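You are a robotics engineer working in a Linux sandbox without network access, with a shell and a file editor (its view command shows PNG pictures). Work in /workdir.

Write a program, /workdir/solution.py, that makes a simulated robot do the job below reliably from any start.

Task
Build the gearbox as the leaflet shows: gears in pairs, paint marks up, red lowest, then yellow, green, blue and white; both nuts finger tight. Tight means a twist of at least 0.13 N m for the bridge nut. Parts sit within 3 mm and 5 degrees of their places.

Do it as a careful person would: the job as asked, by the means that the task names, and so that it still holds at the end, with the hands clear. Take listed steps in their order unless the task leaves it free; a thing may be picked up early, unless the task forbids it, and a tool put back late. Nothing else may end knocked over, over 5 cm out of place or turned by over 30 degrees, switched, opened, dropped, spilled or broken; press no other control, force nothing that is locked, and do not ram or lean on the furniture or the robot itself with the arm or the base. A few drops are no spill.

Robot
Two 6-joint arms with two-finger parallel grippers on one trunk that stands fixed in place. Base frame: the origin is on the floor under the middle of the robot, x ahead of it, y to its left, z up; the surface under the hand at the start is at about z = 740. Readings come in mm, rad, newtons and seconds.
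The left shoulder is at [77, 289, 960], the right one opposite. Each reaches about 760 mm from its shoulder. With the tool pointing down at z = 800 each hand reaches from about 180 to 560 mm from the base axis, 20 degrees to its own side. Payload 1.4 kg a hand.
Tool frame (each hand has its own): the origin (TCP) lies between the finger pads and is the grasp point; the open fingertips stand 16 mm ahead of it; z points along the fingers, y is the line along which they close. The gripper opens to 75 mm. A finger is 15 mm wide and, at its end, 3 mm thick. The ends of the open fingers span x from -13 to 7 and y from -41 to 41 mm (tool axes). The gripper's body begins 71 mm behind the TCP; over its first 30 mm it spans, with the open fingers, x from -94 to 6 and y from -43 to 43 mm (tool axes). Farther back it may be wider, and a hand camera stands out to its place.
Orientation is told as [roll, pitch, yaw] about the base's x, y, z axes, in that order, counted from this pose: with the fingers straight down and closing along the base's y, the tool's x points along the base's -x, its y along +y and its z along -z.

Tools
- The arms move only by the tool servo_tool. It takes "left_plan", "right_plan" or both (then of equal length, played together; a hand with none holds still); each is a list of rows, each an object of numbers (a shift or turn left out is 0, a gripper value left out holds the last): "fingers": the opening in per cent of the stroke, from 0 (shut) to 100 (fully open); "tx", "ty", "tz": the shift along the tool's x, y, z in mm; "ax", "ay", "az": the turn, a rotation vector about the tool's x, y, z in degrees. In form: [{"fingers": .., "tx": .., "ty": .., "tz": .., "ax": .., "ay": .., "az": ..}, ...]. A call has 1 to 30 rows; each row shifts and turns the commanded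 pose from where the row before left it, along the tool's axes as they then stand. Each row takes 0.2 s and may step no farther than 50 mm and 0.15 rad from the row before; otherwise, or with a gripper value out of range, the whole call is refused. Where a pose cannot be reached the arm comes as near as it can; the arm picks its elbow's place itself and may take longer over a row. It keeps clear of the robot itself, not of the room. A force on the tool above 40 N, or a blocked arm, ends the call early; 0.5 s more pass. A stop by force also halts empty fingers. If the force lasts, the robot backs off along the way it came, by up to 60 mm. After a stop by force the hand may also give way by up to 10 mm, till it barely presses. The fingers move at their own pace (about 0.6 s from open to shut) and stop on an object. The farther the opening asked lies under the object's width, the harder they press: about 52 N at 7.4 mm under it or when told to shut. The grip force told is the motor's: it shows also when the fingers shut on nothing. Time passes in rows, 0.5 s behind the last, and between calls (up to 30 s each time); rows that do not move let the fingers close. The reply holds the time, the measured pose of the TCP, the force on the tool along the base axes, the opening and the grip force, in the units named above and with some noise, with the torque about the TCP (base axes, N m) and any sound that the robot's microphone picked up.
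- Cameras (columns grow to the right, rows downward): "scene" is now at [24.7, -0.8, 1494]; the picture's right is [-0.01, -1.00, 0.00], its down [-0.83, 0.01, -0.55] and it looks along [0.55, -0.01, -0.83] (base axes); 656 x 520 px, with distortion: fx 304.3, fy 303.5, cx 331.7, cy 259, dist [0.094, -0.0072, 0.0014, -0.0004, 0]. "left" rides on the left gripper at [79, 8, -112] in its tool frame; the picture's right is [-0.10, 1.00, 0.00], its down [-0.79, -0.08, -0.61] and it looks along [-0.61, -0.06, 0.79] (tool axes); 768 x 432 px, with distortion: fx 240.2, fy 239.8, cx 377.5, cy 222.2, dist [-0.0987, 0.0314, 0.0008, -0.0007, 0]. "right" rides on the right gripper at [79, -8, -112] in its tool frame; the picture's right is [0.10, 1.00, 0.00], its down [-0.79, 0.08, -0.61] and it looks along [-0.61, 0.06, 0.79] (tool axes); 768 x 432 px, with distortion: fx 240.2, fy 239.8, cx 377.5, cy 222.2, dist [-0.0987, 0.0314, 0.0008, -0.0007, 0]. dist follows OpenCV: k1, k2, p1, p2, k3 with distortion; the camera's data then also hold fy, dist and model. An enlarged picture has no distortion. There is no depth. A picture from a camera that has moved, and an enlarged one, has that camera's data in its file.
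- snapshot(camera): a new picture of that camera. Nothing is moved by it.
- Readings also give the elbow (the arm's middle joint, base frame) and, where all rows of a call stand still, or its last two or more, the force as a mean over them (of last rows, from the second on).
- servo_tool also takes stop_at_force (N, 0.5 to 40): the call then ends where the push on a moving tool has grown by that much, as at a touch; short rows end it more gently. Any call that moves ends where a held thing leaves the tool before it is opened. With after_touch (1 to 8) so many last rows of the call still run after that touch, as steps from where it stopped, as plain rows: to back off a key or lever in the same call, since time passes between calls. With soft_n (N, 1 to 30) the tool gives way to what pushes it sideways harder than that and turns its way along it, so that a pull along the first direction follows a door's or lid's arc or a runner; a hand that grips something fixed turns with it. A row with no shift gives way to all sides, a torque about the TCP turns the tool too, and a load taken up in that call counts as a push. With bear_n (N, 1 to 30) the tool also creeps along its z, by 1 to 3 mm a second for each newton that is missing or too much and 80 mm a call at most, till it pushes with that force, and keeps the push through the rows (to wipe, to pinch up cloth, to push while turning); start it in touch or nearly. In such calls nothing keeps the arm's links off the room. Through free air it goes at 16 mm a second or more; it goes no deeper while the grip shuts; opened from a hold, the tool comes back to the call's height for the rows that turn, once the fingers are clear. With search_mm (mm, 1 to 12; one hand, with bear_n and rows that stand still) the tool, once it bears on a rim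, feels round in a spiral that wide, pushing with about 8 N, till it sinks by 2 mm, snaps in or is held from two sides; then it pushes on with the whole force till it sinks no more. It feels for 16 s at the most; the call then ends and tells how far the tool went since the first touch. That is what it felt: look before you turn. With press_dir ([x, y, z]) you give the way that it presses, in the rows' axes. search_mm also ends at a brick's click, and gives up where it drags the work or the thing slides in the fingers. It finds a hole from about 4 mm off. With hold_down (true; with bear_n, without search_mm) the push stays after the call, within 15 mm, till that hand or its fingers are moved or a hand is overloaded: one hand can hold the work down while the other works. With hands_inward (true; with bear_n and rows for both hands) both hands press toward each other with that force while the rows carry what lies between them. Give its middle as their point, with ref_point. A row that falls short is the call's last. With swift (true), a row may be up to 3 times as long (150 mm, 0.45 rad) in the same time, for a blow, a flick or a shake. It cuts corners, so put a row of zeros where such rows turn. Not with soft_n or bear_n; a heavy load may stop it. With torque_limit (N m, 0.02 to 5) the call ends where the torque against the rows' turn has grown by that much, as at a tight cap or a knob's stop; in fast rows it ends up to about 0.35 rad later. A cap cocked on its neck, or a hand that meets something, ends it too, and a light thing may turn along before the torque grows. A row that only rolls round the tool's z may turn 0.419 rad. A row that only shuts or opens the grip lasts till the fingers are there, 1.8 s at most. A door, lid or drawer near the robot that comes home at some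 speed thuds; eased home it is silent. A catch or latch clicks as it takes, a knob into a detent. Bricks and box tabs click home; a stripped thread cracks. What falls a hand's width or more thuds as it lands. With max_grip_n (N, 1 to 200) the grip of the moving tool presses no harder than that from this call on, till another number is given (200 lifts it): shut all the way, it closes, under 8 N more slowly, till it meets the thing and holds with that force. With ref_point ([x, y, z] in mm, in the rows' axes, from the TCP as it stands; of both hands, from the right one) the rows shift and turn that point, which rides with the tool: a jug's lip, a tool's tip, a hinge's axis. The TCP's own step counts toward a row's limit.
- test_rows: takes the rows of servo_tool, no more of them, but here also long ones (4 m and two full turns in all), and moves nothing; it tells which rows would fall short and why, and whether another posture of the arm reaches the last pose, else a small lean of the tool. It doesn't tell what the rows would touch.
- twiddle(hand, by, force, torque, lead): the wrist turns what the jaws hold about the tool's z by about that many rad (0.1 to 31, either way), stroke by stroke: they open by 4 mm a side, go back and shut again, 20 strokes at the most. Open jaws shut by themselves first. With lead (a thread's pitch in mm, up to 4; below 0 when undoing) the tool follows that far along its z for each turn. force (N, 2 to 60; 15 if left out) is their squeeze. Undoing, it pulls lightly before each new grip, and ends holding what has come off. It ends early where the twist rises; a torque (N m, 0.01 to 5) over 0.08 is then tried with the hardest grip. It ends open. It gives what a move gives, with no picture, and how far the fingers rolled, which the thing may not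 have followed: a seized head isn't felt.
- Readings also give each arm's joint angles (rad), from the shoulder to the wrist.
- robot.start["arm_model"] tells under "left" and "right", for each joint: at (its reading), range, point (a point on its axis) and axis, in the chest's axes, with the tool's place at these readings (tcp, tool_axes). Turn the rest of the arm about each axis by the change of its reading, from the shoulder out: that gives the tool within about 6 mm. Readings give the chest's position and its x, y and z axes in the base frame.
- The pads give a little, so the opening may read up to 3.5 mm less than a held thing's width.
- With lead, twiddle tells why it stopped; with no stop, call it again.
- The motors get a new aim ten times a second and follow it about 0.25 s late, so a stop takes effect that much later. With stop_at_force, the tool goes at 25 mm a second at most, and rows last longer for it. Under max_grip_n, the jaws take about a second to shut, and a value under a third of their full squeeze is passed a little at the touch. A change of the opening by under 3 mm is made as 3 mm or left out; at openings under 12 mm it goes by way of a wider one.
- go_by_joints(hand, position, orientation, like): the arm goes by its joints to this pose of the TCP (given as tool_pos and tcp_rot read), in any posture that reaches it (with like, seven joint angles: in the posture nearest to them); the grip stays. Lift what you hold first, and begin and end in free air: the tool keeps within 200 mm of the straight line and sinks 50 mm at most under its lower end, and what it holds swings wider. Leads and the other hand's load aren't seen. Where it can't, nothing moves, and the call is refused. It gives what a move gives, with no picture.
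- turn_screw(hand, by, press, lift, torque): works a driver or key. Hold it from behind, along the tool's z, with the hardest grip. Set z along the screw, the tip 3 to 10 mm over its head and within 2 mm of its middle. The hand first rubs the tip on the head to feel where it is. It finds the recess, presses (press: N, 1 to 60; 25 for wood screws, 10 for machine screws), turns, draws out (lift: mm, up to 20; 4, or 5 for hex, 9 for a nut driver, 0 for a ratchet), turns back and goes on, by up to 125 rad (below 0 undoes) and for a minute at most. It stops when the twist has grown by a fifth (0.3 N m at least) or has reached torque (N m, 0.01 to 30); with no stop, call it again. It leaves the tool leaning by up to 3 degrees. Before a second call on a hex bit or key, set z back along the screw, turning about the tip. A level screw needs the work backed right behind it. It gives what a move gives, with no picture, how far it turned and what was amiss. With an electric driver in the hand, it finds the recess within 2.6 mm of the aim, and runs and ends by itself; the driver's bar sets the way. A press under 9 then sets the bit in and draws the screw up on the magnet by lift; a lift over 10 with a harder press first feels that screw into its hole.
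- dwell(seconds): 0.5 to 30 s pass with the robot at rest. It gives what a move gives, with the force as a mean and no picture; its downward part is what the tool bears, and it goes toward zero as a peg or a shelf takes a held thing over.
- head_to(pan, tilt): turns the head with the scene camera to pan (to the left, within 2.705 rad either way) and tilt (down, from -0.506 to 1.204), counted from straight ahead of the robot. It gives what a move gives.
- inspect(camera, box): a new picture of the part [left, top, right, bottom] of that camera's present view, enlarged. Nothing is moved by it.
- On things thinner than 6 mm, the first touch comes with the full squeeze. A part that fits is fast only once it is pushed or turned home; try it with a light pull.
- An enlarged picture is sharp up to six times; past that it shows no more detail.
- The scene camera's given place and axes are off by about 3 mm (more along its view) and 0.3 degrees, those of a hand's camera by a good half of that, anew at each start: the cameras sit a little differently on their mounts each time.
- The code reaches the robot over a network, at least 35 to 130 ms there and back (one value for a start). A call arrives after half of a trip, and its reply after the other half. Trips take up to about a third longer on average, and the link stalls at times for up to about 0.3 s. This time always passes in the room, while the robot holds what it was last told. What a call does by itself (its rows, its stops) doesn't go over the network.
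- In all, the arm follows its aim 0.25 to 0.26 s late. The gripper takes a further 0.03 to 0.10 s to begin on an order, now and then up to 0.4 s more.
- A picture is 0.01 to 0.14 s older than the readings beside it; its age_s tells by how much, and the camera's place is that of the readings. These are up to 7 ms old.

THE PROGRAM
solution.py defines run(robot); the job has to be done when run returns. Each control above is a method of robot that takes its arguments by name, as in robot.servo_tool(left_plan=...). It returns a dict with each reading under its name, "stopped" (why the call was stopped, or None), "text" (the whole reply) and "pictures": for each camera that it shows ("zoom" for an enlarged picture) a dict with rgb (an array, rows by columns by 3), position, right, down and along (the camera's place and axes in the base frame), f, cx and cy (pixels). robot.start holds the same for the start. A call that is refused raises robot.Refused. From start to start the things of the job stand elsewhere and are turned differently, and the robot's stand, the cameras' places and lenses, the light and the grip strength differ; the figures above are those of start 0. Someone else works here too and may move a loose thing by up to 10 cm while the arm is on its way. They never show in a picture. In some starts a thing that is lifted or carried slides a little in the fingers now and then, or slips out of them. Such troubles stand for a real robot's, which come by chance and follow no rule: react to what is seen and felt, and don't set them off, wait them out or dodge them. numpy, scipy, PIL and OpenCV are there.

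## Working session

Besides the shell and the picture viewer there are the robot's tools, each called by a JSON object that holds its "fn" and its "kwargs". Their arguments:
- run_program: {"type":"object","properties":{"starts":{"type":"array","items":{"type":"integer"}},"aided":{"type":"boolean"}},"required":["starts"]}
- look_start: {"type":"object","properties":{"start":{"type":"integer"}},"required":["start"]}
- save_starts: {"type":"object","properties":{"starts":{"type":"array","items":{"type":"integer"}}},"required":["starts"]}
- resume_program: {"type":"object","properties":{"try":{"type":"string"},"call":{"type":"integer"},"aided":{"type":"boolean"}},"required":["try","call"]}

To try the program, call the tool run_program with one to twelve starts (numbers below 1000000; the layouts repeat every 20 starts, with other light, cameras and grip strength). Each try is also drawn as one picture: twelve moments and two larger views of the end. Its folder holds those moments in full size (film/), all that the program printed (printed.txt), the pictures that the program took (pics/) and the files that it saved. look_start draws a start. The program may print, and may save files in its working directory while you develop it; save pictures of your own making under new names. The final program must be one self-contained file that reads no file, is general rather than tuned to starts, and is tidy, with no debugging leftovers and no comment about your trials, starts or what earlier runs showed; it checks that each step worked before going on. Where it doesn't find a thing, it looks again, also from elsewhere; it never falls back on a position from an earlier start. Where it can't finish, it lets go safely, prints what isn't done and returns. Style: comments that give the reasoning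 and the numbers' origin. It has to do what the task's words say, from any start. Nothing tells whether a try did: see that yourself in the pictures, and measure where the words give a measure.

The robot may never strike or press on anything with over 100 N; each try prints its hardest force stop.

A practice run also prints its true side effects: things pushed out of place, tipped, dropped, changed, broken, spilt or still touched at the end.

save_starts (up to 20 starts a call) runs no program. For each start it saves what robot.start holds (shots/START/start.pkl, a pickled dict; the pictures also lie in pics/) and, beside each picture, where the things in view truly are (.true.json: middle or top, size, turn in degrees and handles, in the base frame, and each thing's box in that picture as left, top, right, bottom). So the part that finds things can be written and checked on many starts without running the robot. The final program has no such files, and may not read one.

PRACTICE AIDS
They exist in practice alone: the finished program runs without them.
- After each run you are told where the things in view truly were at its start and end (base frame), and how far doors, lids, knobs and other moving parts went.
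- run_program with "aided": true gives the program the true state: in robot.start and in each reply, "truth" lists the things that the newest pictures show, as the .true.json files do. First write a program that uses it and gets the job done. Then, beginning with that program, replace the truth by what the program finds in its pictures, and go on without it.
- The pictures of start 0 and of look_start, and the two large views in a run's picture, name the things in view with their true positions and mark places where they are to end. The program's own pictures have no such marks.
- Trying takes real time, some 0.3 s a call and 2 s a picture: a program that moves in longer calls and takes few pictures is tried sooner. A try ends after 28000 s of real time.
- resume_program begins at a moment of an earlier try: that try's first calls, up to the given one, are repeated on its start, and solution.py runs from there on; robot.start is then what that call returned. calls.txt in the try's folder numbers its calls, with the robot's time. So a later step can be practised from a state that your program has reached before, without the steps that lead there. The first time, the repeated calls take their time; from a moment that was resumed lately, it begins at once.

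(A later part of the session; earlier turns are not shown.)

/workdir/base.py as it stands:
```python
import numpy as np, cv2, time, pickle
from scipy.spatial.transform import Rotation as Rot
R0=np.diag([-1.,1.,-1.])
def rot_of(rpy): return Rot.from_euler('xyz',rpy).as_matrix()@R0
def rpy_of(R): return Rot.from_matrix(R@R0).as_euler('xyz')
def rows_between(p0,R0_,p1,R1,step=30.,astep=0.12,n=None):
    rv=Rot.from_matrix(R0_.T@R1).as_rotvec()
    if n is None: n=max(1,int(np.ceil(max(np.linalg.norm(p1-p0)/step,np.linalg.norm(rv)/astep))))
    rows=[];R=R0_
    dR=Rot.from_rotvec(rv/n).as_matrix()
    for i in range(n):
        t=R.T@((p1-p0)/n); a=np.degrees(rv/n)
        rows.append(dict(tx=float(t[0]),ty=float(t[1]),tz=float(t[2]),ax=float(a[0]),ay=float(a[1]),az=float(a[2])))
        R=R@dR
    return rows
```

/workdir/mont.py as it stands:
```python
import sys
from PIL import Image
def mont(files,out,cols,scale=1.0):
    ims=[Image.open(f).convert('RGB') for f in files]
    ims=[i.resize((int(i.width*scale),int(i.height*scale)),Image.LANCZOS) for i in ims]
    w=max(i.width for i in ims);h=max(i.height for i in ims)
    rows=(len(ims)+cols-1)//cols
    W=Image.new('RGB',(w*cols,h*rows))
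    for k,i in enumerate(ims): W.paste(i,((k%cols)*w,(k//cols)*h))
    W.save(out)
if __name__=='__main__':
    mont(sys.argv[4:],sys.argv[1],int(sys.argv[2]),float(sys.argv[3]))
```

```bash
cd /workdir; d=$(ls -d runs/* | tail -1); cat $d/printed.txt; ls $d/pics | wc -l
```

```text
start wall 0.0 0.0 [273.1, 450.5, 989.5] [0.011, 0.005, 0.002] [0.4, 0.4, -0.3] [-0.01, -0.01, -0.01] None ['scene', 'right', 'left']
still wall 0.3 0.8 [273.1, 450.5, 989.5] [0.012, 0.005, 0.002] [0.3, -0.8, -0.2] [0.01, 0.01, -0.02] None []
clock: 0.8
left_tool_pos: [273.1, 450.5, 989.5]
left_tcp_rot: [0.012, 0.005, 0.002]
left_ft_force: [0.3, -0.8, -0.2]
left_mean force: [-0.1, 0.1, -0.04]
left_torque: [0.01, 0.01, -0.02]
left_finger_gap: 75.0
left_gripper_force: 0.0
left_joint angles: [-0.522, 0.098, 0.0, 1.686, 1.356, 1.583, -0.52]
left_elbow: [100.0, 322.9, 1223.0]
right_tool_pos: [253.9, -477.5, 1021.0]
right_tcp_rot: [-0.014, -0.002, -0.003]
right_ft_force: [0.2, -0.3, 0.6]
right_mean force: [0.13, 0.13, 0.03]
right_torque: [-0.02, 0.0, 0.03]
right_finger_gap: 75.0
right_gripper_force: 0.0
right_joint angles: [-0.635, 0.094, 0.0, 1.562, 1.475, 1.581, -0.634]
right_elbow: [96.1, -327.1, 1223.0]
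left joints allow a turn about the tool's z of: [1.571, -2.793]
chest position: [-0.1, -0.0, 960.0]
chest axes: [[1.0, 0.0, 0.0], [0.0, 1.0, 0.0], [0.0, 0.0, 1.0]]
head pan, tilt: [-0.14, 0.89]
still wall 0.5 2.0 [273.1, 450.5, 989.5] [0.012, 0.005, 0.002] [-0.2, -0.3, 0.2] [-0.05, -0.01, -0.01] None []
clock: 2.0
left_tool_pos: [273.1, 450.5, 989.5]
left_tcp_rot: [0.012, 0.005, 0.002]
left_ft_force: [-0.2, -0.3, 0.2]
left_mean force: [0.26, -0.07, -0.12]
left_torque: [-0.05, -0.01, -0.01]
left_finger_gap: 75.0
left_gripper_force: 0.1
left_joint angles: [-0.522, 0.098, 0.0, 1.686, 1.356, 1.583, -0.52]
left_elbow: [100.0, 322.9, 1223.0]
right_tool_pos: [253.9, -477.5, 1021.0]
right_tcp_rot: [-0.014, -0.002, -0.003]
right_ft_force: [-0.1, 0.1, 0.4]
right_mean force: [-0.01, 0.06, 0.14]
right_torque: [-0.01, 0.01, 0.02]
right_finger_gap: 75.0
right_gripper_force: 0.0
right_joint angles: [-0.635, 0.094, 0.0, 1.562, 1.475, 1.581, -0.634]
right_elbow: [96.1, -327.1, 1223.0]
left joints allow a turn about the tool's z of: [1.571, -2.793]
chest position: [-0.1, -0.0, 960.0]
chest axes: [[1.0, 0.0, 0.0], [0.0, 1.0, 0.0], [0.0, 0.0, 1.0]]
head pan, tilt: [-0.14, 0.89]
still wall 0.8 3.1 [273.1, 450.5, 989.5] [0.012, 0.005, 0.002] [-0.4, 0.5, -0.4] [0.03, 0.02, -0.05] None []
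to 400,200,900 wall 1.5 5.7 [398.5, 201.9, 901.0] [-0.005, 0.0, 0.0] [-7.0, 2.6, -2.4] [-0.02, 0.0, -0.08] None []
still wall 2.0 6.9 [399.0, 201.5, 901.1] [-0.005, -0.002, 0.0] [-4.2, 1.1, -0.5] [-0.01, -0.02, -0.04] None []
still wall 2.3 8.0 [399.1, 201.2, 901.0] [-0.005, -0.002, 0.0] [-5.1, 1.7, -0.8] [-0.06, 0.03, -0.02] None []
dwell wall 2.7 9.6 [399.1, 201.1, 901.1] [-0.005, -0.002, 0.0] [-4.7, 1.2, -0.5] [-0.06, -0.01, -0.02] None []
clock: 9.6
left_tool_pos: [399.1, 201.1, 901.1]
left_tcp_rot: [-0.005, -0.002, 0.0]
left_ft_force: [-4.7, 1.2, -0.5]
left_mean force: [-4.62, 1.95, -0.63]
left_torque: [-0.06, -0.01, -0.02]
left_finger_gap: 75.0
left_gripper_force: 0.1
left_joint angles: [0.251, 0.504, 0.0, 1.506, 1.127, 1.566, 0.25]
left_elbow: [203.0, 263.0, 1190.9]
right_tool_pos: [253.8, -477.5, 1021.1]
right_tcp_rot: [-0.014, -0.002, -0.003]
right_ft_force: [0.4, -0.2, 0.0]
right_mean force: [0.15, 0.08, 0.06]
right_torque: [0.0, 0.01, -0.04]
right_finger_gap: 75.0
right_gripper_force: 0.0
right_joint angles: [-0.635, 0.094, 0.0, 1.562, 1.475, 1.581, -0.634]
right_elbow: [96.1, -327.1, 1223.0]
chest position: [-0.1, -0.0, 960.0]
chest axes: [[1.0, 0.0, 0.0], [0.0, 1.0, 0.0], [0.0, 0.0, 1.0]]
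head pan, tilt: [-0.14, 0.89]
+x 1 wall 2.9 10.4 [399.6, 201.0, 900.9] [-0.005, -0.002, 0.0] [-6.7, 2.0, -0.3] [-0.04, -0.05, -0.03] None []
+x 1 wall 3.1 11.2 [401.6, 200.4, 900.8] [-0.005, -0.003, 0.0] [-5.1, 2.1, -0.7] [-0.03, 0.01, -0.02] None []
+x 1 wall 3.6 11.9 [402.6, 200.6, 901.1] [-0.007, -0.006, 0.0] [-5.7, 2.8, -0.9] [-0.07, -0.02, -0.02] None []
+x 1 wall 3.8 12.7 [403.9, 200.4, 900.6] [-0.007, -0.006, 0.0] [-5.8, 1.8, -1.5] [-0.02, -0.05, -0.02] None []
+x 1 wall 4.0 13.5 [404.4, 200.2, 901.1] [-0.007, -0.007, 0.0] [-4.9, 0.4, -2.2] [-0.08, 0.0, -0.02] None []
+x 1 wall 4.2 14.2 [405.4, 200.1, 901.5] [-0.007, -0.005, 0.0] [-5.0, 1.4, -0.9] [-0.03, -0.04, 0.0] None []
+x 1 wall 4.4 15.0 [406.9, 200.1, 901.1] [-0.007, -0.007, 0.002] [-4.5, 1.6, -1.1] [-0.05, -0.01, -0.03] None []
+x 1 wall 4.6 15.8 [408.0, 199.9, 901.0] [-0.007, -0.005, 0.002] [-5.9, 1.4, -1.2] [-0.05, -0.01, 0.01] None []
-x 1 wall 4.8 16.5 [407.8, 199.9, 901.2] [-0.007, -0.005, 0.002] [-3.8, 0.9, -1.0] [-0.01, -0.02, -0.03] None []
-x 1 wall 5.3 17.3 [407.9, 199.6, 901.2] [-0.007, -0.007, 0.0] [-0.8, 0.5, 0.0] [-0.06, 0.0, -0.02] None []
-x 1 wall 5.5 18.1 [407.7, 199.7, 901.1] [-0.007, -0.007, 0.0] [3.6, -1.1, 1.2] [-0.01, -0.01, 0.0] None []
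-x 1 wall 5.8 18.9 [406.3, 200.2, 900.1] [-0.005, -0.002, 0.002] [5.9, -1.5, 0.9] [-0.04, 0.04, 0.03] None []
-x 1 wall 6.0 19.6 [404.9, 200.0, 898.9] [-0.004, 0.004, 0.0] [3.2, -0.7, -0.1] [0.0, 0.02, 0.01] None []
-x 1 wall 6.2 20.4 [402.3, 200.3, 897.2] [-0.002, 0.013, 0.0] [4.4, -0.6, 1.8] [-0.02, 0.03, 0.01] None []
-x 1 wall 6.4 21.2 [402.2, 200.4, 897.2] [-0.002, 0.013, 0.0] [3.9, -0.8, 0.6] [-0.01, 0.03, -0.04] None []
-x 1 wall 6.6 21.9 [400.2, 200.6, 897.0] [-0.002, 0.013, 0.0] [4.7, -1.1, 0.0] [-0.03, 0.03, -0.02] None []
+y 2 wall 7.1 22.7 [400.3, 201.7, 896.8] [-0.002, 0.014, 0.002] [4.8, -1.8, 0.0] [-0.03, 0.03, -0.01] None []
+y 2 wall 7.3 23.5 [399.9, 202.6, 896.9] [-0.002, 0.012, 0.004] [4.1, -1.3, 0.9] [-0.03, 0.05, 0.04] None []
+y 2 wall 7.5 24.3 [399.7, 203.5, 896.7] [-0.002, 0.012, 0.004] [4.1, -1.3, 0.1] [0.01, 0.05, 0.04] None []
+y 2 wall 7.7 25.0 [400.3, 205.5, 896.6] [-0.002, 0.012, 0.004] [4.4, -1.6, 0.0] [-0.02, 0.03, 0.01] None []
+y 2 wall 7.9 25.8 [400.2, 206.8, 896.9] [-0.002, 0.012, 0.004] [4.1, -2.3, 1.0] [-0.01, 0.04, 0.05] None []
-y 2 wall 8.1 26.6 [400.1, 206.8, 896.8] [-0.002, 0.012, 0.004] [2.8, -1.7, -0.5] [-0.03, 0.01, 0.04] None []
-y 2 wall 8.3 27.3 [399.7, 205.7, 896.9] [-0.002, 0.012, 0.002] [2.9, -0.9, 0.5] [-0.01, 0.04, 0.01] None []
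-y 2 wall 8.8 28.1 [399.4, 204.9, 896.7] [-0.002, 0.012, 0.0] [1.2, 0.7, -0.4] [-0.01, 0.04, 0.0] None []
-y 2 wall 9.0 28.9 [399.1, 203.5, 897.0] [-0.002, 0.012, 0.0] [0.3, 1.2, -0.9] [-0.05, 0.04, -0.07] None []
-y 2 wall 9.2 29.7 [398.7, 201.7, 896.8] [-0.002, 0.012, 0.0] [-0.1, 1.2, -1.4] [-0.06, 0.02, -0.01] None []
-z 2 wall 9.4 30.4 [399.5, 201.8, 896.8] [-0.002, 0.009, 0.0] [2.7, -0.6, 0.7] [-0.03, 0.0, 0.02] None []
-z 2 wall 9.6 31.2 [401.0, 201.2, 896.2] [-0.004, 0.004, 0.0] [2.0, -0.4, 1.4] [-0.01, 0.06, -0.03] None []
-z 2 wall 9.8 32.0 [400.8, 200.9, 894.5] [-0.004, 0.002, 0.0] [3.3, 0.1, 2.6] [-0.04, 0.06, -0.06] None []
-z 2 wall 10.0 32.7 [401.5, 201.0, 893.8] [-0.005, 0.0, 0.0] [1.3, 0.2, 1.2] [0.01, 0.04, -0.06] None []
-z 2 wall 10.5 33.5 [401.5, 200.9, 892.3] [-0.005, -0.002, 0.0] [1.4, 1.1, 1.2] [-0.03, 0.04, -0.04] None []
+z 2 wall 10.7 34.3 [401.3, 201.0, 892.4] [-0.005, -0.002, 0.0] [1.5, -0.3, -0.2] [-0.03, 0.02, -0.04] None []
+z 2 wall 10.9 35.0 [401.0, 201.0, 892.6] [-0.005, 0.0, 0.0] [-0.8, 0.5, -0.2] [-0.03, -0.04, -0.04] None []
+z 2 wall 11.1 35.8 [399.5, 201.5, 893.0] [-0.004, 0.004, 0.0] [-0.6, 1.4, -1.4] [-0.01, -0.02, -0.03] None []
+z 2 wall 11.3 36.6 [398.8, 201.5, 893.2] [-0.002, 0.009, 0.0] [-0.9, 1.1, -1.9] [-0.03, -0.04, 0.01] None []
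+z 2 wall 11.5 37.4 [397.3, 202.2, 894.6] [0.0, 0.016, 0.0] [-1.4, 1.8, -3.3] [-0.07, -0.03, -0.04] None []
taken dict_keys(['stopped', 'text', 'taken', 'pictures']) 12.212509155273438
taken 12.862114429473877
left hand would fall short: row 1 (row 1: joint 4 at its end (1 is at the shoulder); short by 197.0 mm and 0.0 rad; no clear posture reaches the last pose from here) dict_keys(['stopped', 'text', 'left hand would fall short', 'pictures']) 12.95125937461853
shut wall 13.3 38.7 [397.7, 202.1, 895.7] [0.002, 0.016, 0.0] [-4.7, 1.4, -1.7] [-0.01, -0.09, 0.0] None []
clock: 38.7
left_tool_pos: [397.7, 202.1, 895.7]
left_tcp_rot: [0.002, 0.016, 0.0]
left_ft_force: [-4.7, 1.4, -1.7]
left_mean force: [-1.78, 1.0, -2.06]
left_torque: [-0.01, -0.09, 0.0]
left_finger_gap: 0.0
left_gripper_force: 41.6
left_joint angles: [0.25, 0.52, 0.0, 1.506, 1.131, 1.569, 0.25]
left_elbow: [205.8, 262.8, 1188.9]
right_tool_pos: [253.8, -477.5, 1021.1]
right_tcp_rot: [-0.014, -0.002, -0.003]
right_ft_force: [0.2, -0.1, 0.3]
right_mean force: [-0.25, -0.42, -0.12]
right_torque: [0.01, 0.02, 0.02]
right_finger_gap: 75.0
right_gripper_force: 0.1
right_joint angles: [-0.635, 0.094, 0.0, 1.562, 1.475, 1.581, -0.634]
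right_elbow: [96.1, -327.1, 1223.0]
left joints allow a turn about the tool's z of: [2.443, -1.745]
chest position: [-0.1, -0.0, 960.0]
chest axes: [[1.0, 0.0, 0.0], [0.0, 1.0, 0.0], [0.0, 0.0, 1.0]]
head pan, tilt: [-0.14, 0.89]
12
```

```bash
cd /workdir; d=$(ls -d runs/* | tail -1); ls $d/pics $d; python3 mont.py pics/m.png 2 1.25 $d/pics/*_left.png $d/pics/00[1-9]_scene.png
```

```text
runs/004_start18:
calls.txt
film
film.png
pics
printed.txt
solution.py

runs/004_start18/pics:
000_left.json
000_left.png
000_right.json
000_right.png
000_scene.json
000_scene.png
050_left.json
050_left.png
051_scene.json
051_scene.png
054_left.json
054_left.pngTraceback (most recent call last):
  File "/workdir/mont.py", line 12, in <module>
    mont(sys.argv[4:],sys.argv[1],int(sys.argv[2]),float(sys.argv[3]))
    ~~~~^^^^^^^^^^^^^^^^^^^^^^^^^^^^^^^^^^^^^^^^^^^^^^^^^^^^^^^^^^^^^^
  File "/workdir/mont.py", line 4, in mont
    ims=[Image.open(f).convert('RGB') for f in files]
         ~~~~~~~~~~^^^
    fp = builtins.open(filename, "rb")
FileNotFoundError: [Errno 2] No such file or directory: 'runs/004_start18/pics/00[1-9]_scene.png'
```

View /workdir/pics/m.png

```text
The path /workdir/pics/m.png does not exist. Please provide a valid path.
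```

```bash
cd /workdir; d=$(ls -d runs/* | tail -1); python3 mont.py pics/m.png 2 1.2 $d/pics/05*_left.png $d/pics/051_scene.png
```

```text
(no output)
```

View /workdir/pics/m.png

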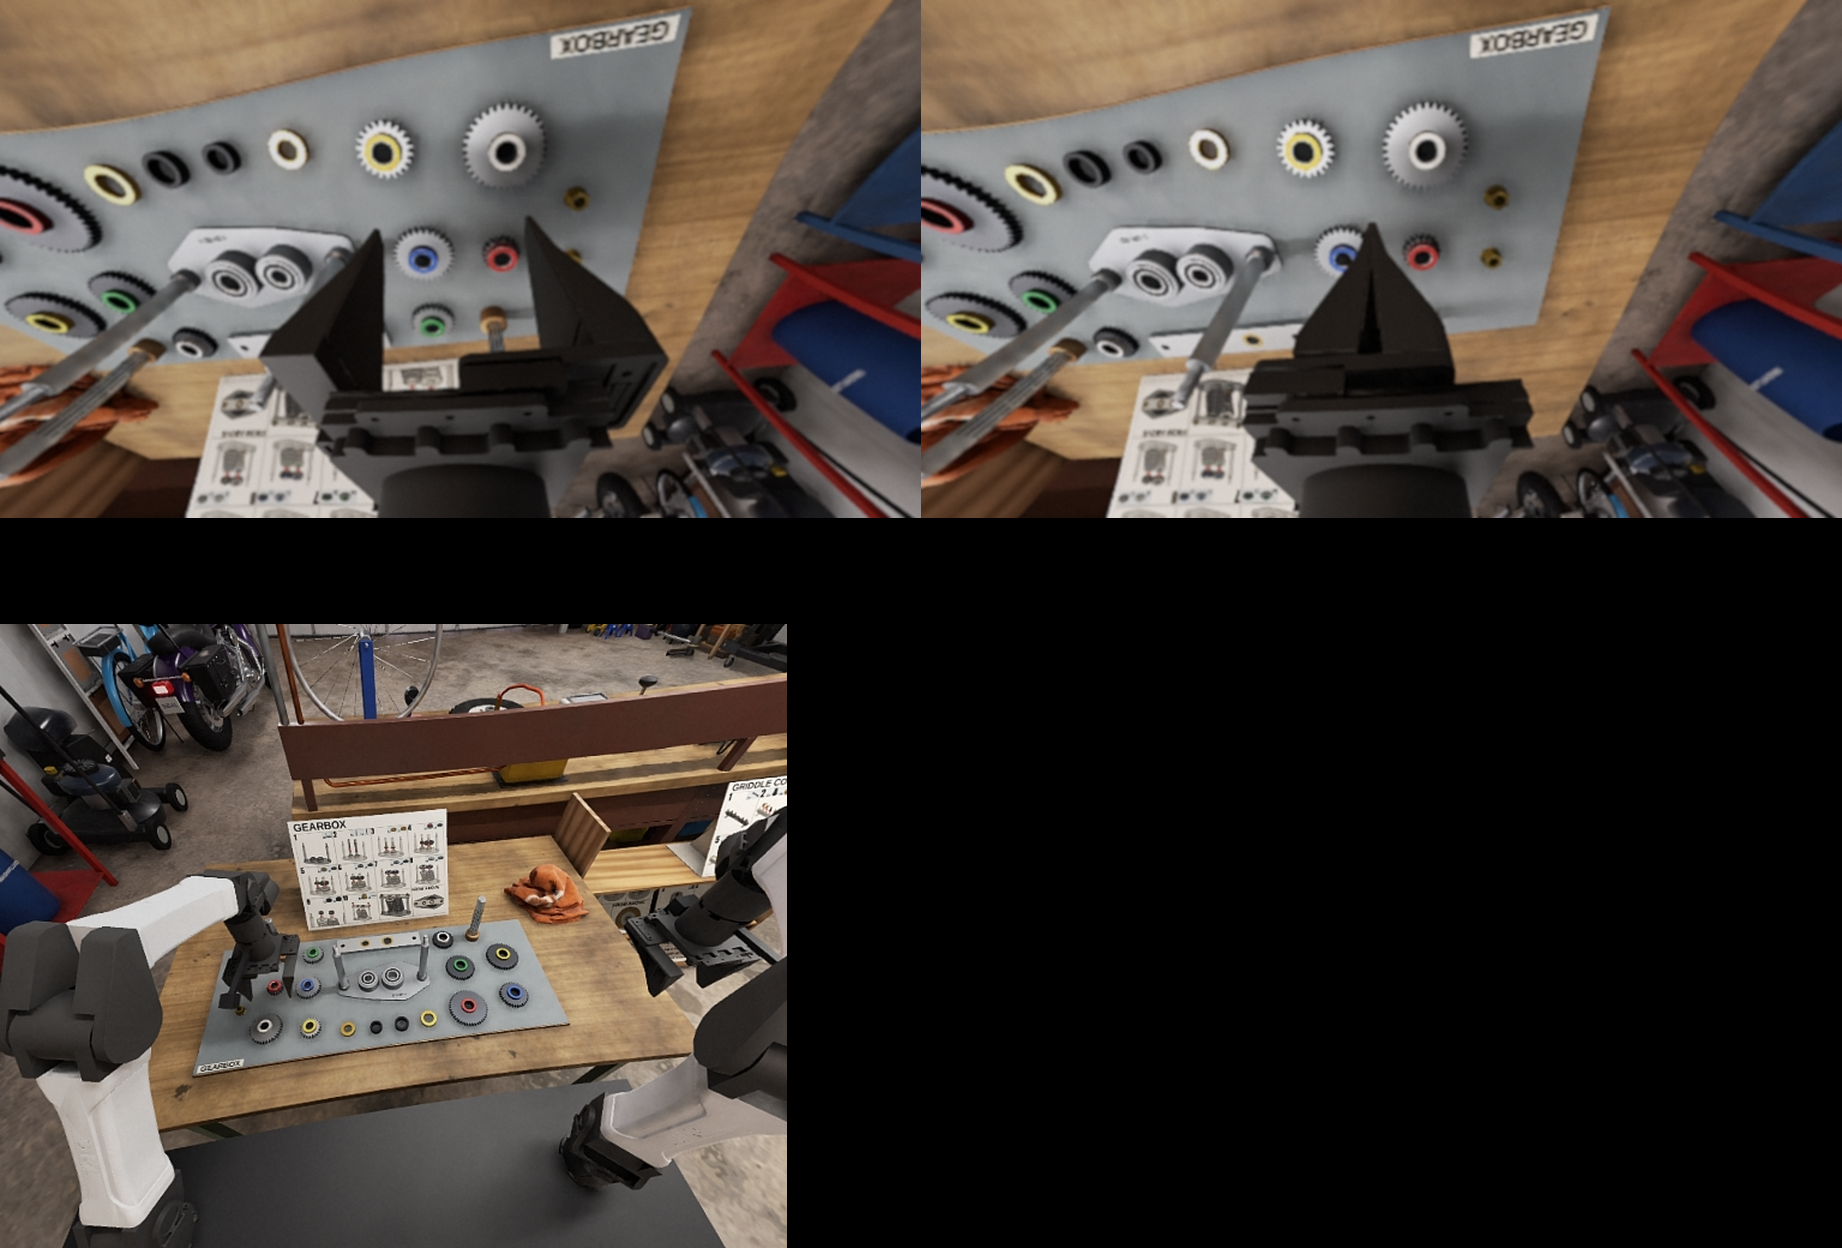

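```bash
cd /workdir; cat > kin.py <<'EOF'
import numpy as np, pickle
from scipy.spatial.transform import Rotation as Rot
from base import *
def rodr(v):
    return cv2.Rodrigues(np.asarray(v,float))[0]
class Kin:
    def __init__(s,m,chest=(0,0,960.)):
        k=[i for i,r in enumerate(m['range']) if r[1]>r[0]]; s.k=k
        s.at=np.array(m['at'])[k]; s.rng=np.array(m['range'])[k]
        s.pt=np.array(m['point'])[k]+chest; s.ax=np.array(m['axis'])[k]; s.ax/=np.linalg.norm(s.ax,axis=1)[:,None]
        s.tcp=np.array(m['tcp'])+chest
        U,_,V=np.linalg.svd(np.array(m['tool_axes']).T); s.R=U@V
    def fk(s,q,jac=False):
        R=np.eye(3);t=np.zeros(3);P=[];A=[]
        for i in range(6):
            P.append(R@s.pt[i]+t);A.append(R@s.ax[i])
            Ri=rodr(s.ax[i]*(q[i]-s.at[i]))
            t=t+R@(s.pt[i]-Ri@s.pt[i]);R=R@Ri
        p=R@s.tcp+t;Rt=R@s.R
        if not jac: return p,Rt
        P=np.array(P);A=np.array(A)
        return p,Rt,np.vstack([np.cross(A,p-P).T,A.T]),P,A
    def ik(s,p,R,q=None):
        q=(s.at if q is None else q).copy()
        for it in range(100):
            p0,R0_,J,_,_=s.fk(q,True)
            e=np.r_[p-p0,200*Rot.from_matrix(R@R0_.T).as_rotvec()]
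            if np.linalg.norm(e)<1e-3: break
            J=J.copy();J[3:]*=200
            dq=np.linalg.solve(J.T@J+25*np.eye(6),J.T@e)
            q=np.clip(q+dq*min(1,0.3/np.abs(dq).max()),s.rng[:,0],s.rng[:,1])
        return q,np.linalg.norm(e)
if __name__=='__main__':
    st=pickle.load(open('shots/18/start.pkl','rb'))
    K=Kin(st['arm_model']['left'])
    np.set_printoptions(precision=2,suppress=True,linewidth=150)
    print(K.fk(np.array([0.25,0.52,1.506,1.131,1.569,0.25]))[0], 'read [397.7, 202.1, 895.7]')
    print(K.pt,K.ax)
    for p in ([480,0,800],[480,0,900],[480,0,950],[480,0,1000],[480,-56,950],[480,-140,950],[480,-140,1000],[590,225,900],[590,225,950],[585,150,775],[590,-28,775],[590,-28,950],[355,0,775],[355,-60,775],[480,330,775]):
        out=[]
        for yaw in (0,-0.6,-1.57,1.0):
            q,e=K.ik(np.array(p,float),rot_of([0,0,yaw]))
            out.append('%5.1f q3 %.2f q6 %5.2f'%(e,q[2],q[5]))
        print(p,' | '.join(out))
EOF
python3 kin.py
```

```text
[397.56 202.22 895.68] read [397.7, 202.1, 895.7]
[[  60.   300.   919.1]
 [  77.3  310.   960. ]
 [  99.8  322.9 1222.7]
 [ 318.2  448.9 1229.4]
 [ 352.4  468.6 1155.4]
 [ 318.   449.3 1120.1]] [[ 0.    0.   -1.  ]
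 [-0.5   0.87  0.  ]
 [-0.5   0.87  0.  ]
 [-0.5   0.87  0.  ]
 [ 0.87  0.5   0.  ]
 [ 0.01 -0.01  1.  ]]
[480, 0, 800]  16.8 q3 0.33 q6  0.57 |  23.4 q3 0.33 q6  0.02 |   9.8 q3 0.38 q6 -0.88 |   0.0 q3 0.71 q6  1.53
[480, 0, 900]  40.2 q3 0.06 q6  0.58 |  40.6 q3 0.10 q6  0.02 |  32.2 q3 0.17 q6 -0.89 |  26.8 q3 0.03 q6  1.54
[480, 0, 950]  60.8 q3 0.03 q6  0.58 |  61.5 q3 0.03 q6  0.02 |  57.6 q3 0.08 q6 -0.89 |  70.4 q3 0.44 q6  1.54
[480, 0, 1000]  77.1 q3 0.43 q6  0.58 |  73.6 q3 0.48 q6  0.02 |  79.9 q3 0.03 q6 -0.89 | 102.8 q3 0.33 q6  1.54
[480, -56, 950]  66.3 q3 0.03 q6  0.66 |  71.5 q3 0.05 q6  0.10 |  62.9 q3 0.12 q6 -0.81 |  52.2 q3 0.47 q6  1.63
[480, -140, 950] 105.0 q3 0.09 q6  0.77 | 118.2 q3 0.12 q6  0.20 | 111.6 q3 0.16 q6 -0.72 |  72.0 q3 0.50 q6  1.75
[480, -140, 1000] 112.8 q3 0.03 q6  0.77 | 123.1 q3 0.03 q6  0.20 | 116.8 q3 0.09 q6 -0.72 |  84.9 q3 0.39 q6  1.75
[590, 225, 900]  50.1 q3 0.12 q6  0.13 |  48.1 q3 0.15 q6 -0.43 |  28.2 q3 0.23 q6 -1.36 |  40.7 q3 0.41 q6  1.07
[590, 225, 950]  64.6 q3 0.05 q6  0.13 |  62.4 q3 0.07 q6 -0.43 |  52.7 q3 0.13 q6 -1.35 |  67.5 q3 0.33 q6  1.07
[585, 150, 775]  49.2 q3 0.44 q6  0.26 |  46.0 q3 0.49 q6 -0.30 |  23.8 q3 0.03 q6 -1.22 |  24.4 q3 0.21 q6  1.21
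[590, -28, 775] 112.7 q3 0.04 q6  0.52 | 119.5 q3 0.06 q6 -0.04 | 102.6 q3 0.12 q6 -0.97 |  82.9 q3 0.36 q6  1.49
[590, -28, 950] 121.6 q3 0.35 q6  0.53 | 129.0 q3 0.38 q6 -0.04 | 112.0 q3 0.42 q6 -0.96 |  89.7 q3 0.06 q6  1.49
[355, 0, 775]   0.0 q3 1.37 q6  0.72 |   0.0 q3 1.28 q6  0.18 |   0.0 q3 1.36 q6 -0.71 |   0.0 q3 1.63 q6  1.69
[355, -60, 775]   0.0 q3 1.02 q6  0.82 |   0.0 q3 0.87 q6  0.26 |   0.0 q3 0.96 q6 -0.63 |   0.0 q3 1.36 q6  1.79
[480, 330, 775]   0.0 q3 1.28 q6 -0.06 |   0.0 q3 1.34 q6 -0.61 |   0.0 q3 1.58 q6 -1.54 |   0.0 q3 1.40 q6  0.85
```

```bash
cd /workdir; df -h . /tmp | cat; cat > reach.py <<'EOF'
from kin import *
np.set_printoptions(precision=2,suppress=True,linewidth=170)
st=pickle.load(open('shots/18/start.pkl','rb'))
K={h:Kin(st['arm_model'][h]) for h in ('left','right')}
def toolR(yaw,tilt):  # tilt>0: fingers point along +x of the yawed frame
    return rot_of([0,-tilt,yaw])
def best(h,p,yaw,minq3=0.45):
    q=K[h].at.copy()
    for t in range(0,75,5):
        q0=np.array([0,0.8,1.0,1.0,1.57,0]);
        q,e=K[h].ik(np.array(p,float),toolR(np.radians(yaw),np.radians(t)),q0)
        if e<0.5 and q[2]>minq3: return '%3d'%t
    for t in range(-5,-60,-5):
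        q,e=K[h].ik(np.array(p,float),toolR(np.radians(yaw),np.radians(t)),q0)
        if e<0.5 and q[2]>minq3: return '%3d'%t
    return '  -'
if __name__=='__main__':
    yaws=list(range(-135,136,15))
    print(' '*26,' '.join('%3d'%y for y in yaws))
    for h,p in [('left',[480,0,820]),('left',[480,0,960]),('left',[590,225,900]),('left',[590,225,950]),('left',[585,150,778]),('left',[480,80,950]),('left',[480,-140,950]),('left',[590,60,775]),('left',[590,-28,775]),
            ('right',[480,-56,820]),('right',[480,-56,960]),('right',[590,-295,900]),('right',[590,-295,950]),('right',[587,-210,778]),('right',[480,-140,950]),('right',[590,-100,775]),('right',[590,-28,775]),('right',[480,-100,960]),('right',[480,-28,960])]:
        print('%-6s%-20s'%(h,p),' '.join(best(h,p,y) for y in yaws))
EOF
python3 reach.py
```

```text
Filesystem      Size  Used Avail Use% Mounted on
/dev/vda        252G  1.5G   80G   2% /
/dev/vda        252G  1.5G   80G   2% /
                           -135 -120 -105 -90 -75 -60 -45 -30 -15   0  15  30  45  60  75  90 105 120 135
left  [480, 0, 820]          0   0  10  10  10  10  10  10  10  10  10  10   5   0   0 -15   -   -   -
left  [480, 0, 960]          -   -  45  30  25  25  25  25  25  25  30  40   -   - -25 -15   -   -   -
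left  [590, 225, 900]        - -25   -   -  35  25  25  20  20  20  20  25  25  35   -   - -15   -   -
left  [590, 225, 950]        - -30   -   -  50  35  30  25  25  25  25  30  35  50   -   - -30   -   -
left  [585, 150, 778]        0 -15   -  30  20  20  15  15  15  15  15  20  20  30   - -10   0   -   -
left  [480, 80, 950]        -5   -  20  15  15  10  10  10  10  10  15  15  15   -  -5   0   -   -   -
left  [480, -140, 950]       -   -  70  50  45  40  40  45  45  55  70   -   -   - -55   -   -   -   -
left  [590, 60, 775]         -   -   -  45  30  30  25  25  25  25  30  35  60   -   - -35   -   -   -
left  [590, -28, 775]        -   -   -  60  45  40  35  35  35  40  45  70   -   -   -   -   -   -   -
right [480, -56, 820]        -   -   -   0   0   0   0   0   0   5   5   5   5   5   0   0   0   0   0
right [480, -56, 960]        -   -   -  -5 -15   -  35  20  20  15  15  15  15  15  20  20  35   - -15
right [590, -295, 900]       -  -5 -25   -  50  30  25  20  20  20  20  20  25  25  45   - -35  -5   -
right [590, -295, 950]       - -15 -55   -   -  40  30  25  25  25  25  25  30  35   -   -   - -20   -
right [587, -210, 778]       -   -   0   0   -  15  15  15  15  15  15  15  15  15  15  20   -   0 -15
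right [480, -140, 950]       -   - -10   0   0   0   5   5   5  10  10  10   5   5   5   5   0   0   0
right [590, -100, 775]       -   - -25 -25   -   -  35  25  25  20  20  20  20  25  30  40   -   - -15
right [590, -28, 775]        -   -   - -45   -   -   -  45  35  30  30  30  30  30  35  50   -   -   -
right [480, -100, 960]       -   -   -   0 -10   -  15  15  10  10  10  10  10  10  15  15  25   -  -5
right [480, -28, 960]        -   -   - -10 -20   -   -  30  25  20  20  20  20  20  20  25  40   - -40
```

```bash
cd /workdir; sed -n '/^def rodr/,/^if __name__/p' kin.py | head -n -1 > kin_body.txt; cat base.py kin_body.txt > solution.py; cat >> solution.py <<'EOF'
def toolR(yaw,tilt,roll=0): return rot_of([roll,-tilt,yaw])
def run(robot):
    log=[('start',robot.start)]
    K={h:Kin(robot.start['arm_model'][h]) for h in ('left','right')}
    cmd={h:(np.array(robot.start[h+'_tool_pos']),rot_of(robot.start[h+'_tcp_rot'])) for h in K}
    def go(h,p,R):
        rows=rows_between(*cmd[h],np.array(p,float),R)
        for i in range(0,len(rows),28):
            r=robot.servo_tool(**{h+'_plan':rows[i:i+28]+[{},{}]})
            if r['stopped']: print('stopped',r['stopped'])
        cmd[h]=(np.array(p,float),R)
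        return r
    rng=np.random.default_rng(1)
    for h,sg in (('left',1),('right',-1)):
        n=0
        while n<30:
            hi=n%3==0
            p=[rng.uniform(330,480),sg*rng.uniform(0,300),rng.uniform(980,1020)] if hi else [rng.uniform(260,370),sg*rng.uniform(0,380),rng.uniform(830,980)]
            R=toolR(sg*rng.uniform(-1.2,0.5),rng.uniform(-0.1,0.55),rng.uniform(-0.1,0.1))
            q,e=K[h].ik(np.array(p),R,np.array([0,0.8,1.0,1.0,1.57,0]))
            if e>0.5 or q[2]<0.45: continue
            c=cmd[h][0]
            if c[0]>371 and not hi: go(h,[min(p[0],370),c[1],c[2]],cmd[h][1])
            if hi and c[2]<979: go(h,[c[0],c[1],p[2]],cmd[h][1])
            r=go(h,p,R)
            s=robot.snapshot(camera=h)
            z=robot.inspect(camera=h,box=[0,0,768,432]) if n<3 else None
            log.append((h,r,s,z,cmd[h]))
            n+=1
        go(h,[300,cmd[h][0][1],990],toolR(0,0))
        go(h,[270,sg*450,990],toolR(0,0))
    pickle.dump(log,open('log.pkl','wb'))
EOF
```

```text
(no output)
```

{"fn": "run_program", "kwargs": {"starts": [18]}}

```text
start 18: the program ran to its end; ended at 215 s after 158 calls; force stops 0; side effects: none; picture: runs/005_start18/film.png
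truly, at the start (base frame, mm): thin gear shaft middle [590.0, 225.0, 829.0], turned -90.0 degrees; small thrust collar middle [360.0, 65.0, 756.0], turned -90.0 degrees; red marked bright gear middle [495.0, 240.0, 761.0], turned -90.0 degrees; yellow marked bright gear middle [375.0, 150.0, 761.0], turned -90.0 degrees; green marked bright gear middle [585.0, 150.0, 761.0], turned -90.0 degrees; blue marked bright gear middle [485.0, 160.0, 761.0], turned -90.0 degrees; white marked bright gear middle [390.0, 250.0, 761.0], turned -90.0 degrees; small shaft sleeve middle [355.0, 0.0, 758.0], turned -90.0 degrees; thick gear shaft middle [590.0, -295.0, 829.0], turned -90.0 degrees; large thrust collar middle [360.0, -125.0, 756.0], turned -90.0 degrees; red marked dark gear middle [375.0, -225.0, 761.0], turned -90.0 degrees; yellow marked dark gear middle [510.0, -355.0, 761.0], turned -90.0 degrees; green marked dark gear middle [490.0, -235.0, 761.0], turned -90.0 degrees; blue marked dark gear middle [395.0, -345.0, 761.0], turned -90.0 degrees; white marked dark gear middle [587.0, -210.0, 761.0], turned -90.0 degrees; large shaft sleeve middle [355.0, -60.0, 758.0], turned -90.0 degrees
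truly, at the end (base frame, mm): thin gear shaft middle [590.0, 225.0, 829.0], turned -90.0 degrees; small thrust collar middle [360.0, 65.0, 756.0], turned -90.0 degrees; red marked bright gear middle [495.0, 240.0, 761.0], turned -90.0 degrees; yellow marked bright gear middle [375.0, 150.0, 761.0], turned -90.0 degrees; green marked bright gear middle [585.0, 150.0, 761.0], turned -90.0 degrees; blue marked bright gear middle [485.0, 160.0, 761.0], turned -90.0 degrees; white marked bright gear middle [390.0, 250.0, 761.0], turned -90.0 degrees; small shaft sleeve middle [355.0, 0.0, 758.0], turned -90.0 degrees; thick gear shaft middle [590.0, -295.0, 829.0], turned -90.0 degrees; large thrust collar middle [360.0, -125.0, 756.0], turned -90.0 degrees; red marked dark gear middle [375.0, -225.0, 761.0], turned -90.0 degrees; yellow marked dark gear middle [510.0, -355.0, 761.0], turned -90.0 degrees; green marked dark gear middle [490.0, -235.0, 761.0], turned -90.0 degrees; blue marked dark gear middle [395.0, -345.0, 761.0], turned -90.0 degrees; white marked dark gear middle [587.0, -210.0, 761.0], turned -90.0 degrees; large shaft sleeve middle [355.0, -60.0, 758.0], turned -90.0 degrees
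```

```bash
cd /workdir; d=$(ls -d runs/* | tail -1); ls -la $d; ls $d/pics | head -12
```

```text
total 68936
drwxr-xr-x 4 agent agent     4096 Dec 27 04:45 .
drwxr-xr-x 6 agent agent     4096 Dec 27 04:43 ..
-rw-r--r-- 1 agent agent     3308 Jan  1  1970 calls.txt
drwxr-xr-x 2 agent agent     4096 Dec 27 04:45 film
-rw-r--r-- 1 agent agent  1642117 Jan  1  1970 film.png
-rw-r--r-- 1 agent agent 68920170 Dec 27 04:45 log.pkl
drwxr-xr-x 2 agent agent     4096 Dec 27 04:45 pics
-rw-r--r-- 1 agent agent        0 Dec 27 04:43 printed.txt
-rw-r--r-- 1 agent agent     3589 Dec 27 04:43 solution.py
000_left.json
000_left.png
000_right.json
000_right.png
000_scene.json
000_scene.png
002_left.json
002_left.png
003_zoom.json
003_zoom.png
007_left.json
007_left.png
```

```bash
cd /workdir; d=runs/005_start18; python3 mont.py pics/m.png 2 1 $d/pics/002_left.png $d/pics/003_zoom.png $d/pics/007_left.png $d/pics/008_zoom.png; cat $d/pics/002_left.json; echo; cat $d/pics/003_zoom.json
```

```text
{"position": [320.1, 258.2, 1088.5], "right": [-0.3087, 0.9511, -0.0108], "down": [0.6831, 0.2296, 0.6933], "along": [0.6619, 0.2067, -0.7206], "f": 240.2, "cx": 377.5, "cy": 222.2, "fy": 239.8, "dist": [-0.0987, 0.0314, 0.0008, -0.0007, 0], "model": "radial", "age_s": 0.043}
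{"position": [320.1, 258.2, 1088.5], "right": [-0.3087, 0.9511, -0.0108], "down": [0.6831, 0.2296, 0.6933], "along": [0.6619, 0.2067, -0.7206], "f": 225.9, "cx": 378.5, "cy": 224.9, "age_s": 0.023}
```

View /workdir/pics/m.png

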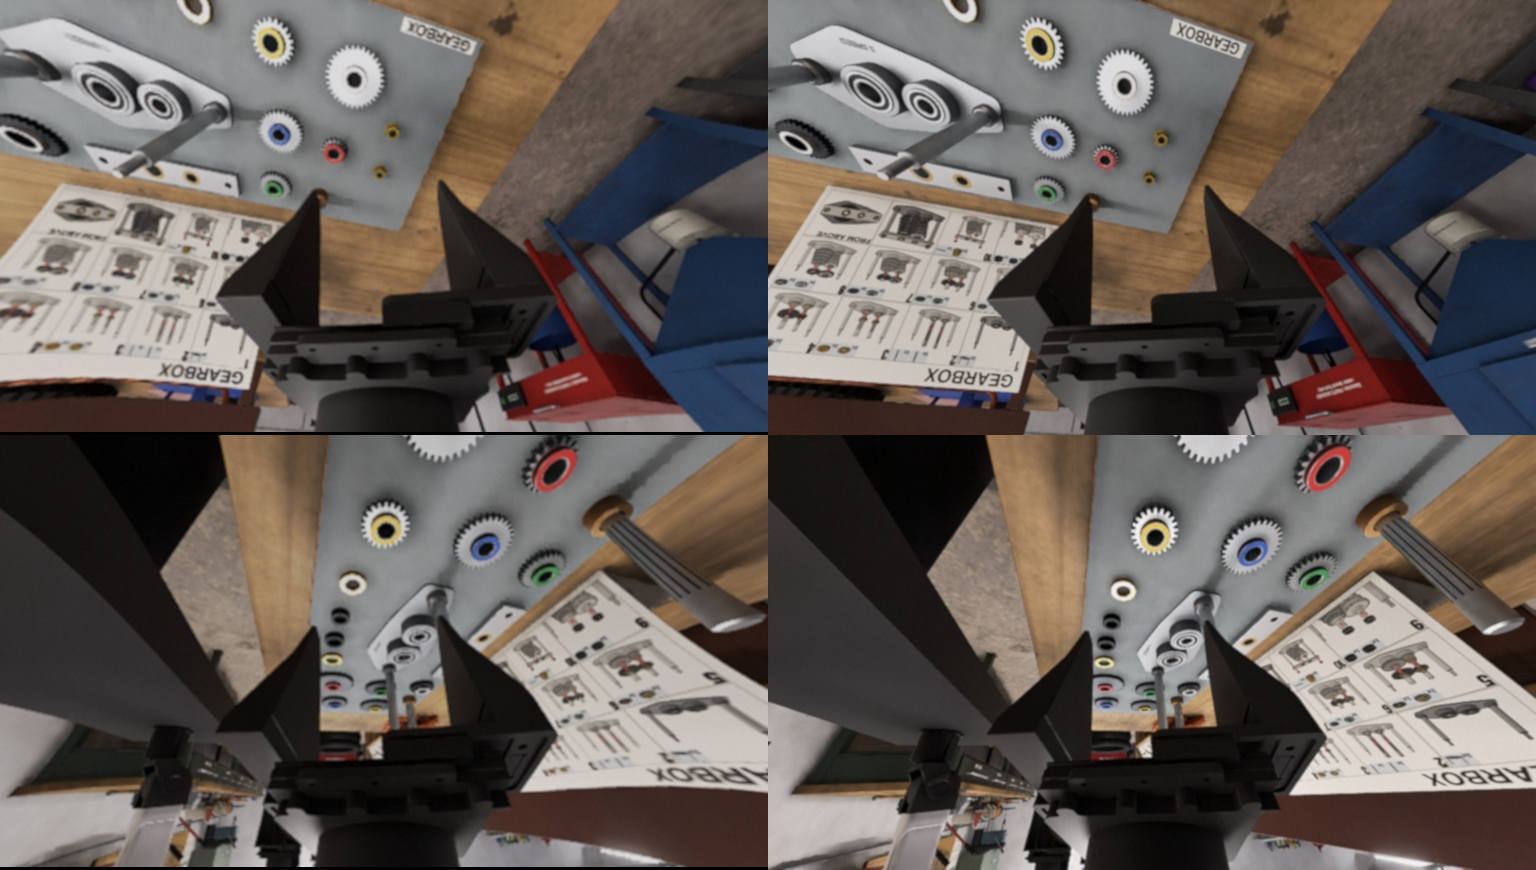

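```bash
cd /workdir; cat > vis.py <<'EOF'
import numpy as np, cv2, json, pickle
from scipy.spatial.transform import Rotation as Rot
from scipy.optimize import least_squares
from scipy.ndimage import map_coordinates
def rodr(v): return cv2.Rodrigues(np.asarray(v,float))[0]
def ortho_(M):
    U,_,V=np.linalg.svd(M); return U@V
class View:
    def __init__(s,pic):
        s.rgb=pic['rgb']; s.pos=np.array(pic['position'],float)
        s.R=ortho_(np.array([pic['right'],pic['down'],pic['along']],float).T)  # cam->world
        s.f=np.array([pic['f'],pic.get('fy',pic['f'])]); s.c=np.array([pic['cx'],pic['cy']])
        s.dist=np.array(pic['dist'],float) if 'dist' in pic else None
        s.img=s.rgb.astype(np.float32)
    def pix(s,d):
        z=np.maximum(d[...,2],1e-3); x=d[...,0]/z;y=d[...,1]/z
        if s.dist is not None:
            k1,k2,p1,p2,k3=s.dist; r2=x*x+y*y; g=1+r2*(k1+r2*(k2+r2*k3))
            x,y=x*g+2*p1*x*y+p2*(r2+2*x*x), y*g+p1*(r2+2*y*y)+2*p2*x*y
        return np.stack([x,y],-1)*s.f+s.c
    def proj(s,P,pos=None,R=None):
        return s.pix((np.asarray(P,float)-(s.pos if pos is None else pos))@(s.R if R is None else R))
    def norm(s,uv):
        xy=(np.asarray(uv,float)-s.c)/s.f
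        if s.dist is not None:
            t=xy.copy()
            for i in range(30):
                d=np.concatenate([t,np.ones_like(t[...,:1])],-1)
                t=t+0.8*(xy-(s.pix(d)-s.c)/s.f)
            xy=t
        return np.concatenate([xy,np.ones_like(xy[...,:1])],-1)
    def ray(s,uv): return s.norm(uv)@s.R.T
    def hit(s,uv,z):
        d=s.ray(uv); return s.pos+d*((z-s.pos[2])/d[...,2])[...,None]
    def sample(s,uv):
        uv=np.asarray(uv,np.float32); sh=uv.shape[:-1]
        f=uv.reshape(-1,2); n=len(f); w=1024; pad=(-n)%w
        f=np.vstack([f,np.zeros((pad,2),np.float32)]).reshape(-1,w,2)
        o=cv2.remap(s.img,f[...,0],f[...,1],cv2.INTER_LINEAR,borderMode=cv2.BORDER_REPLICATE)
        return o.reshape(-1,3)[:n].reshape(*sh,3)
    def top(s,c,z,half,res):
        g=np.arange(-half,half+1e-6,res)
        X=c[0]-g[:,None]+0*g[None];Y=c[1]-g[None]+0*g[:,None]
        return s.sample(s.proj(np.stack([X,Y,0*X+z],-1)))
def load(path):
    p=json.load(open(path[:-4]+'.json')); p['rgb']=cv2.imread(path)[...,::-1].copy(); return View(p)
TRUE={t['name']:t for t in json.load(open('/workdir/shots/0/pics/000_scene.true.json'))['things']}
EOF
cat > t1.py <<'EOF'
from vis import *
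d='runs/003_start18/pics/'
vs=[load(d+'%03d_zoom.png'%i) for i in range(8,16)]
tiles=[]
for n,t in TRUE.items():
    c=np.array(t['centre']);z=t['foot_top_z'][1]
    best=None
    for v in vs:
        uv=v.proj([c[0],c[1],z])
        if 40<uv[0]<616 and 20<uv[1]<490 and (best is None or v.f[0]>best.f[0]): best=v
    im=best.top(c,z,45,0.25).astype(np.uint8).copy()
    cv2.drawMarker(im,(180,180),(255,0,255),cv2.MARKER_CROSS,20)
    cv2.putText(im,n,(2,14),0,0.5,(255,255,255))
    tiles.append(im)
M=np.vstack([np.hstack(tiles[i*4:i*4+4]) for i in range(4)])
cv2.imwrite('pics/m.png',M[...,::-1])
EOF
python3 t1.py
```

```text
(no output)
```

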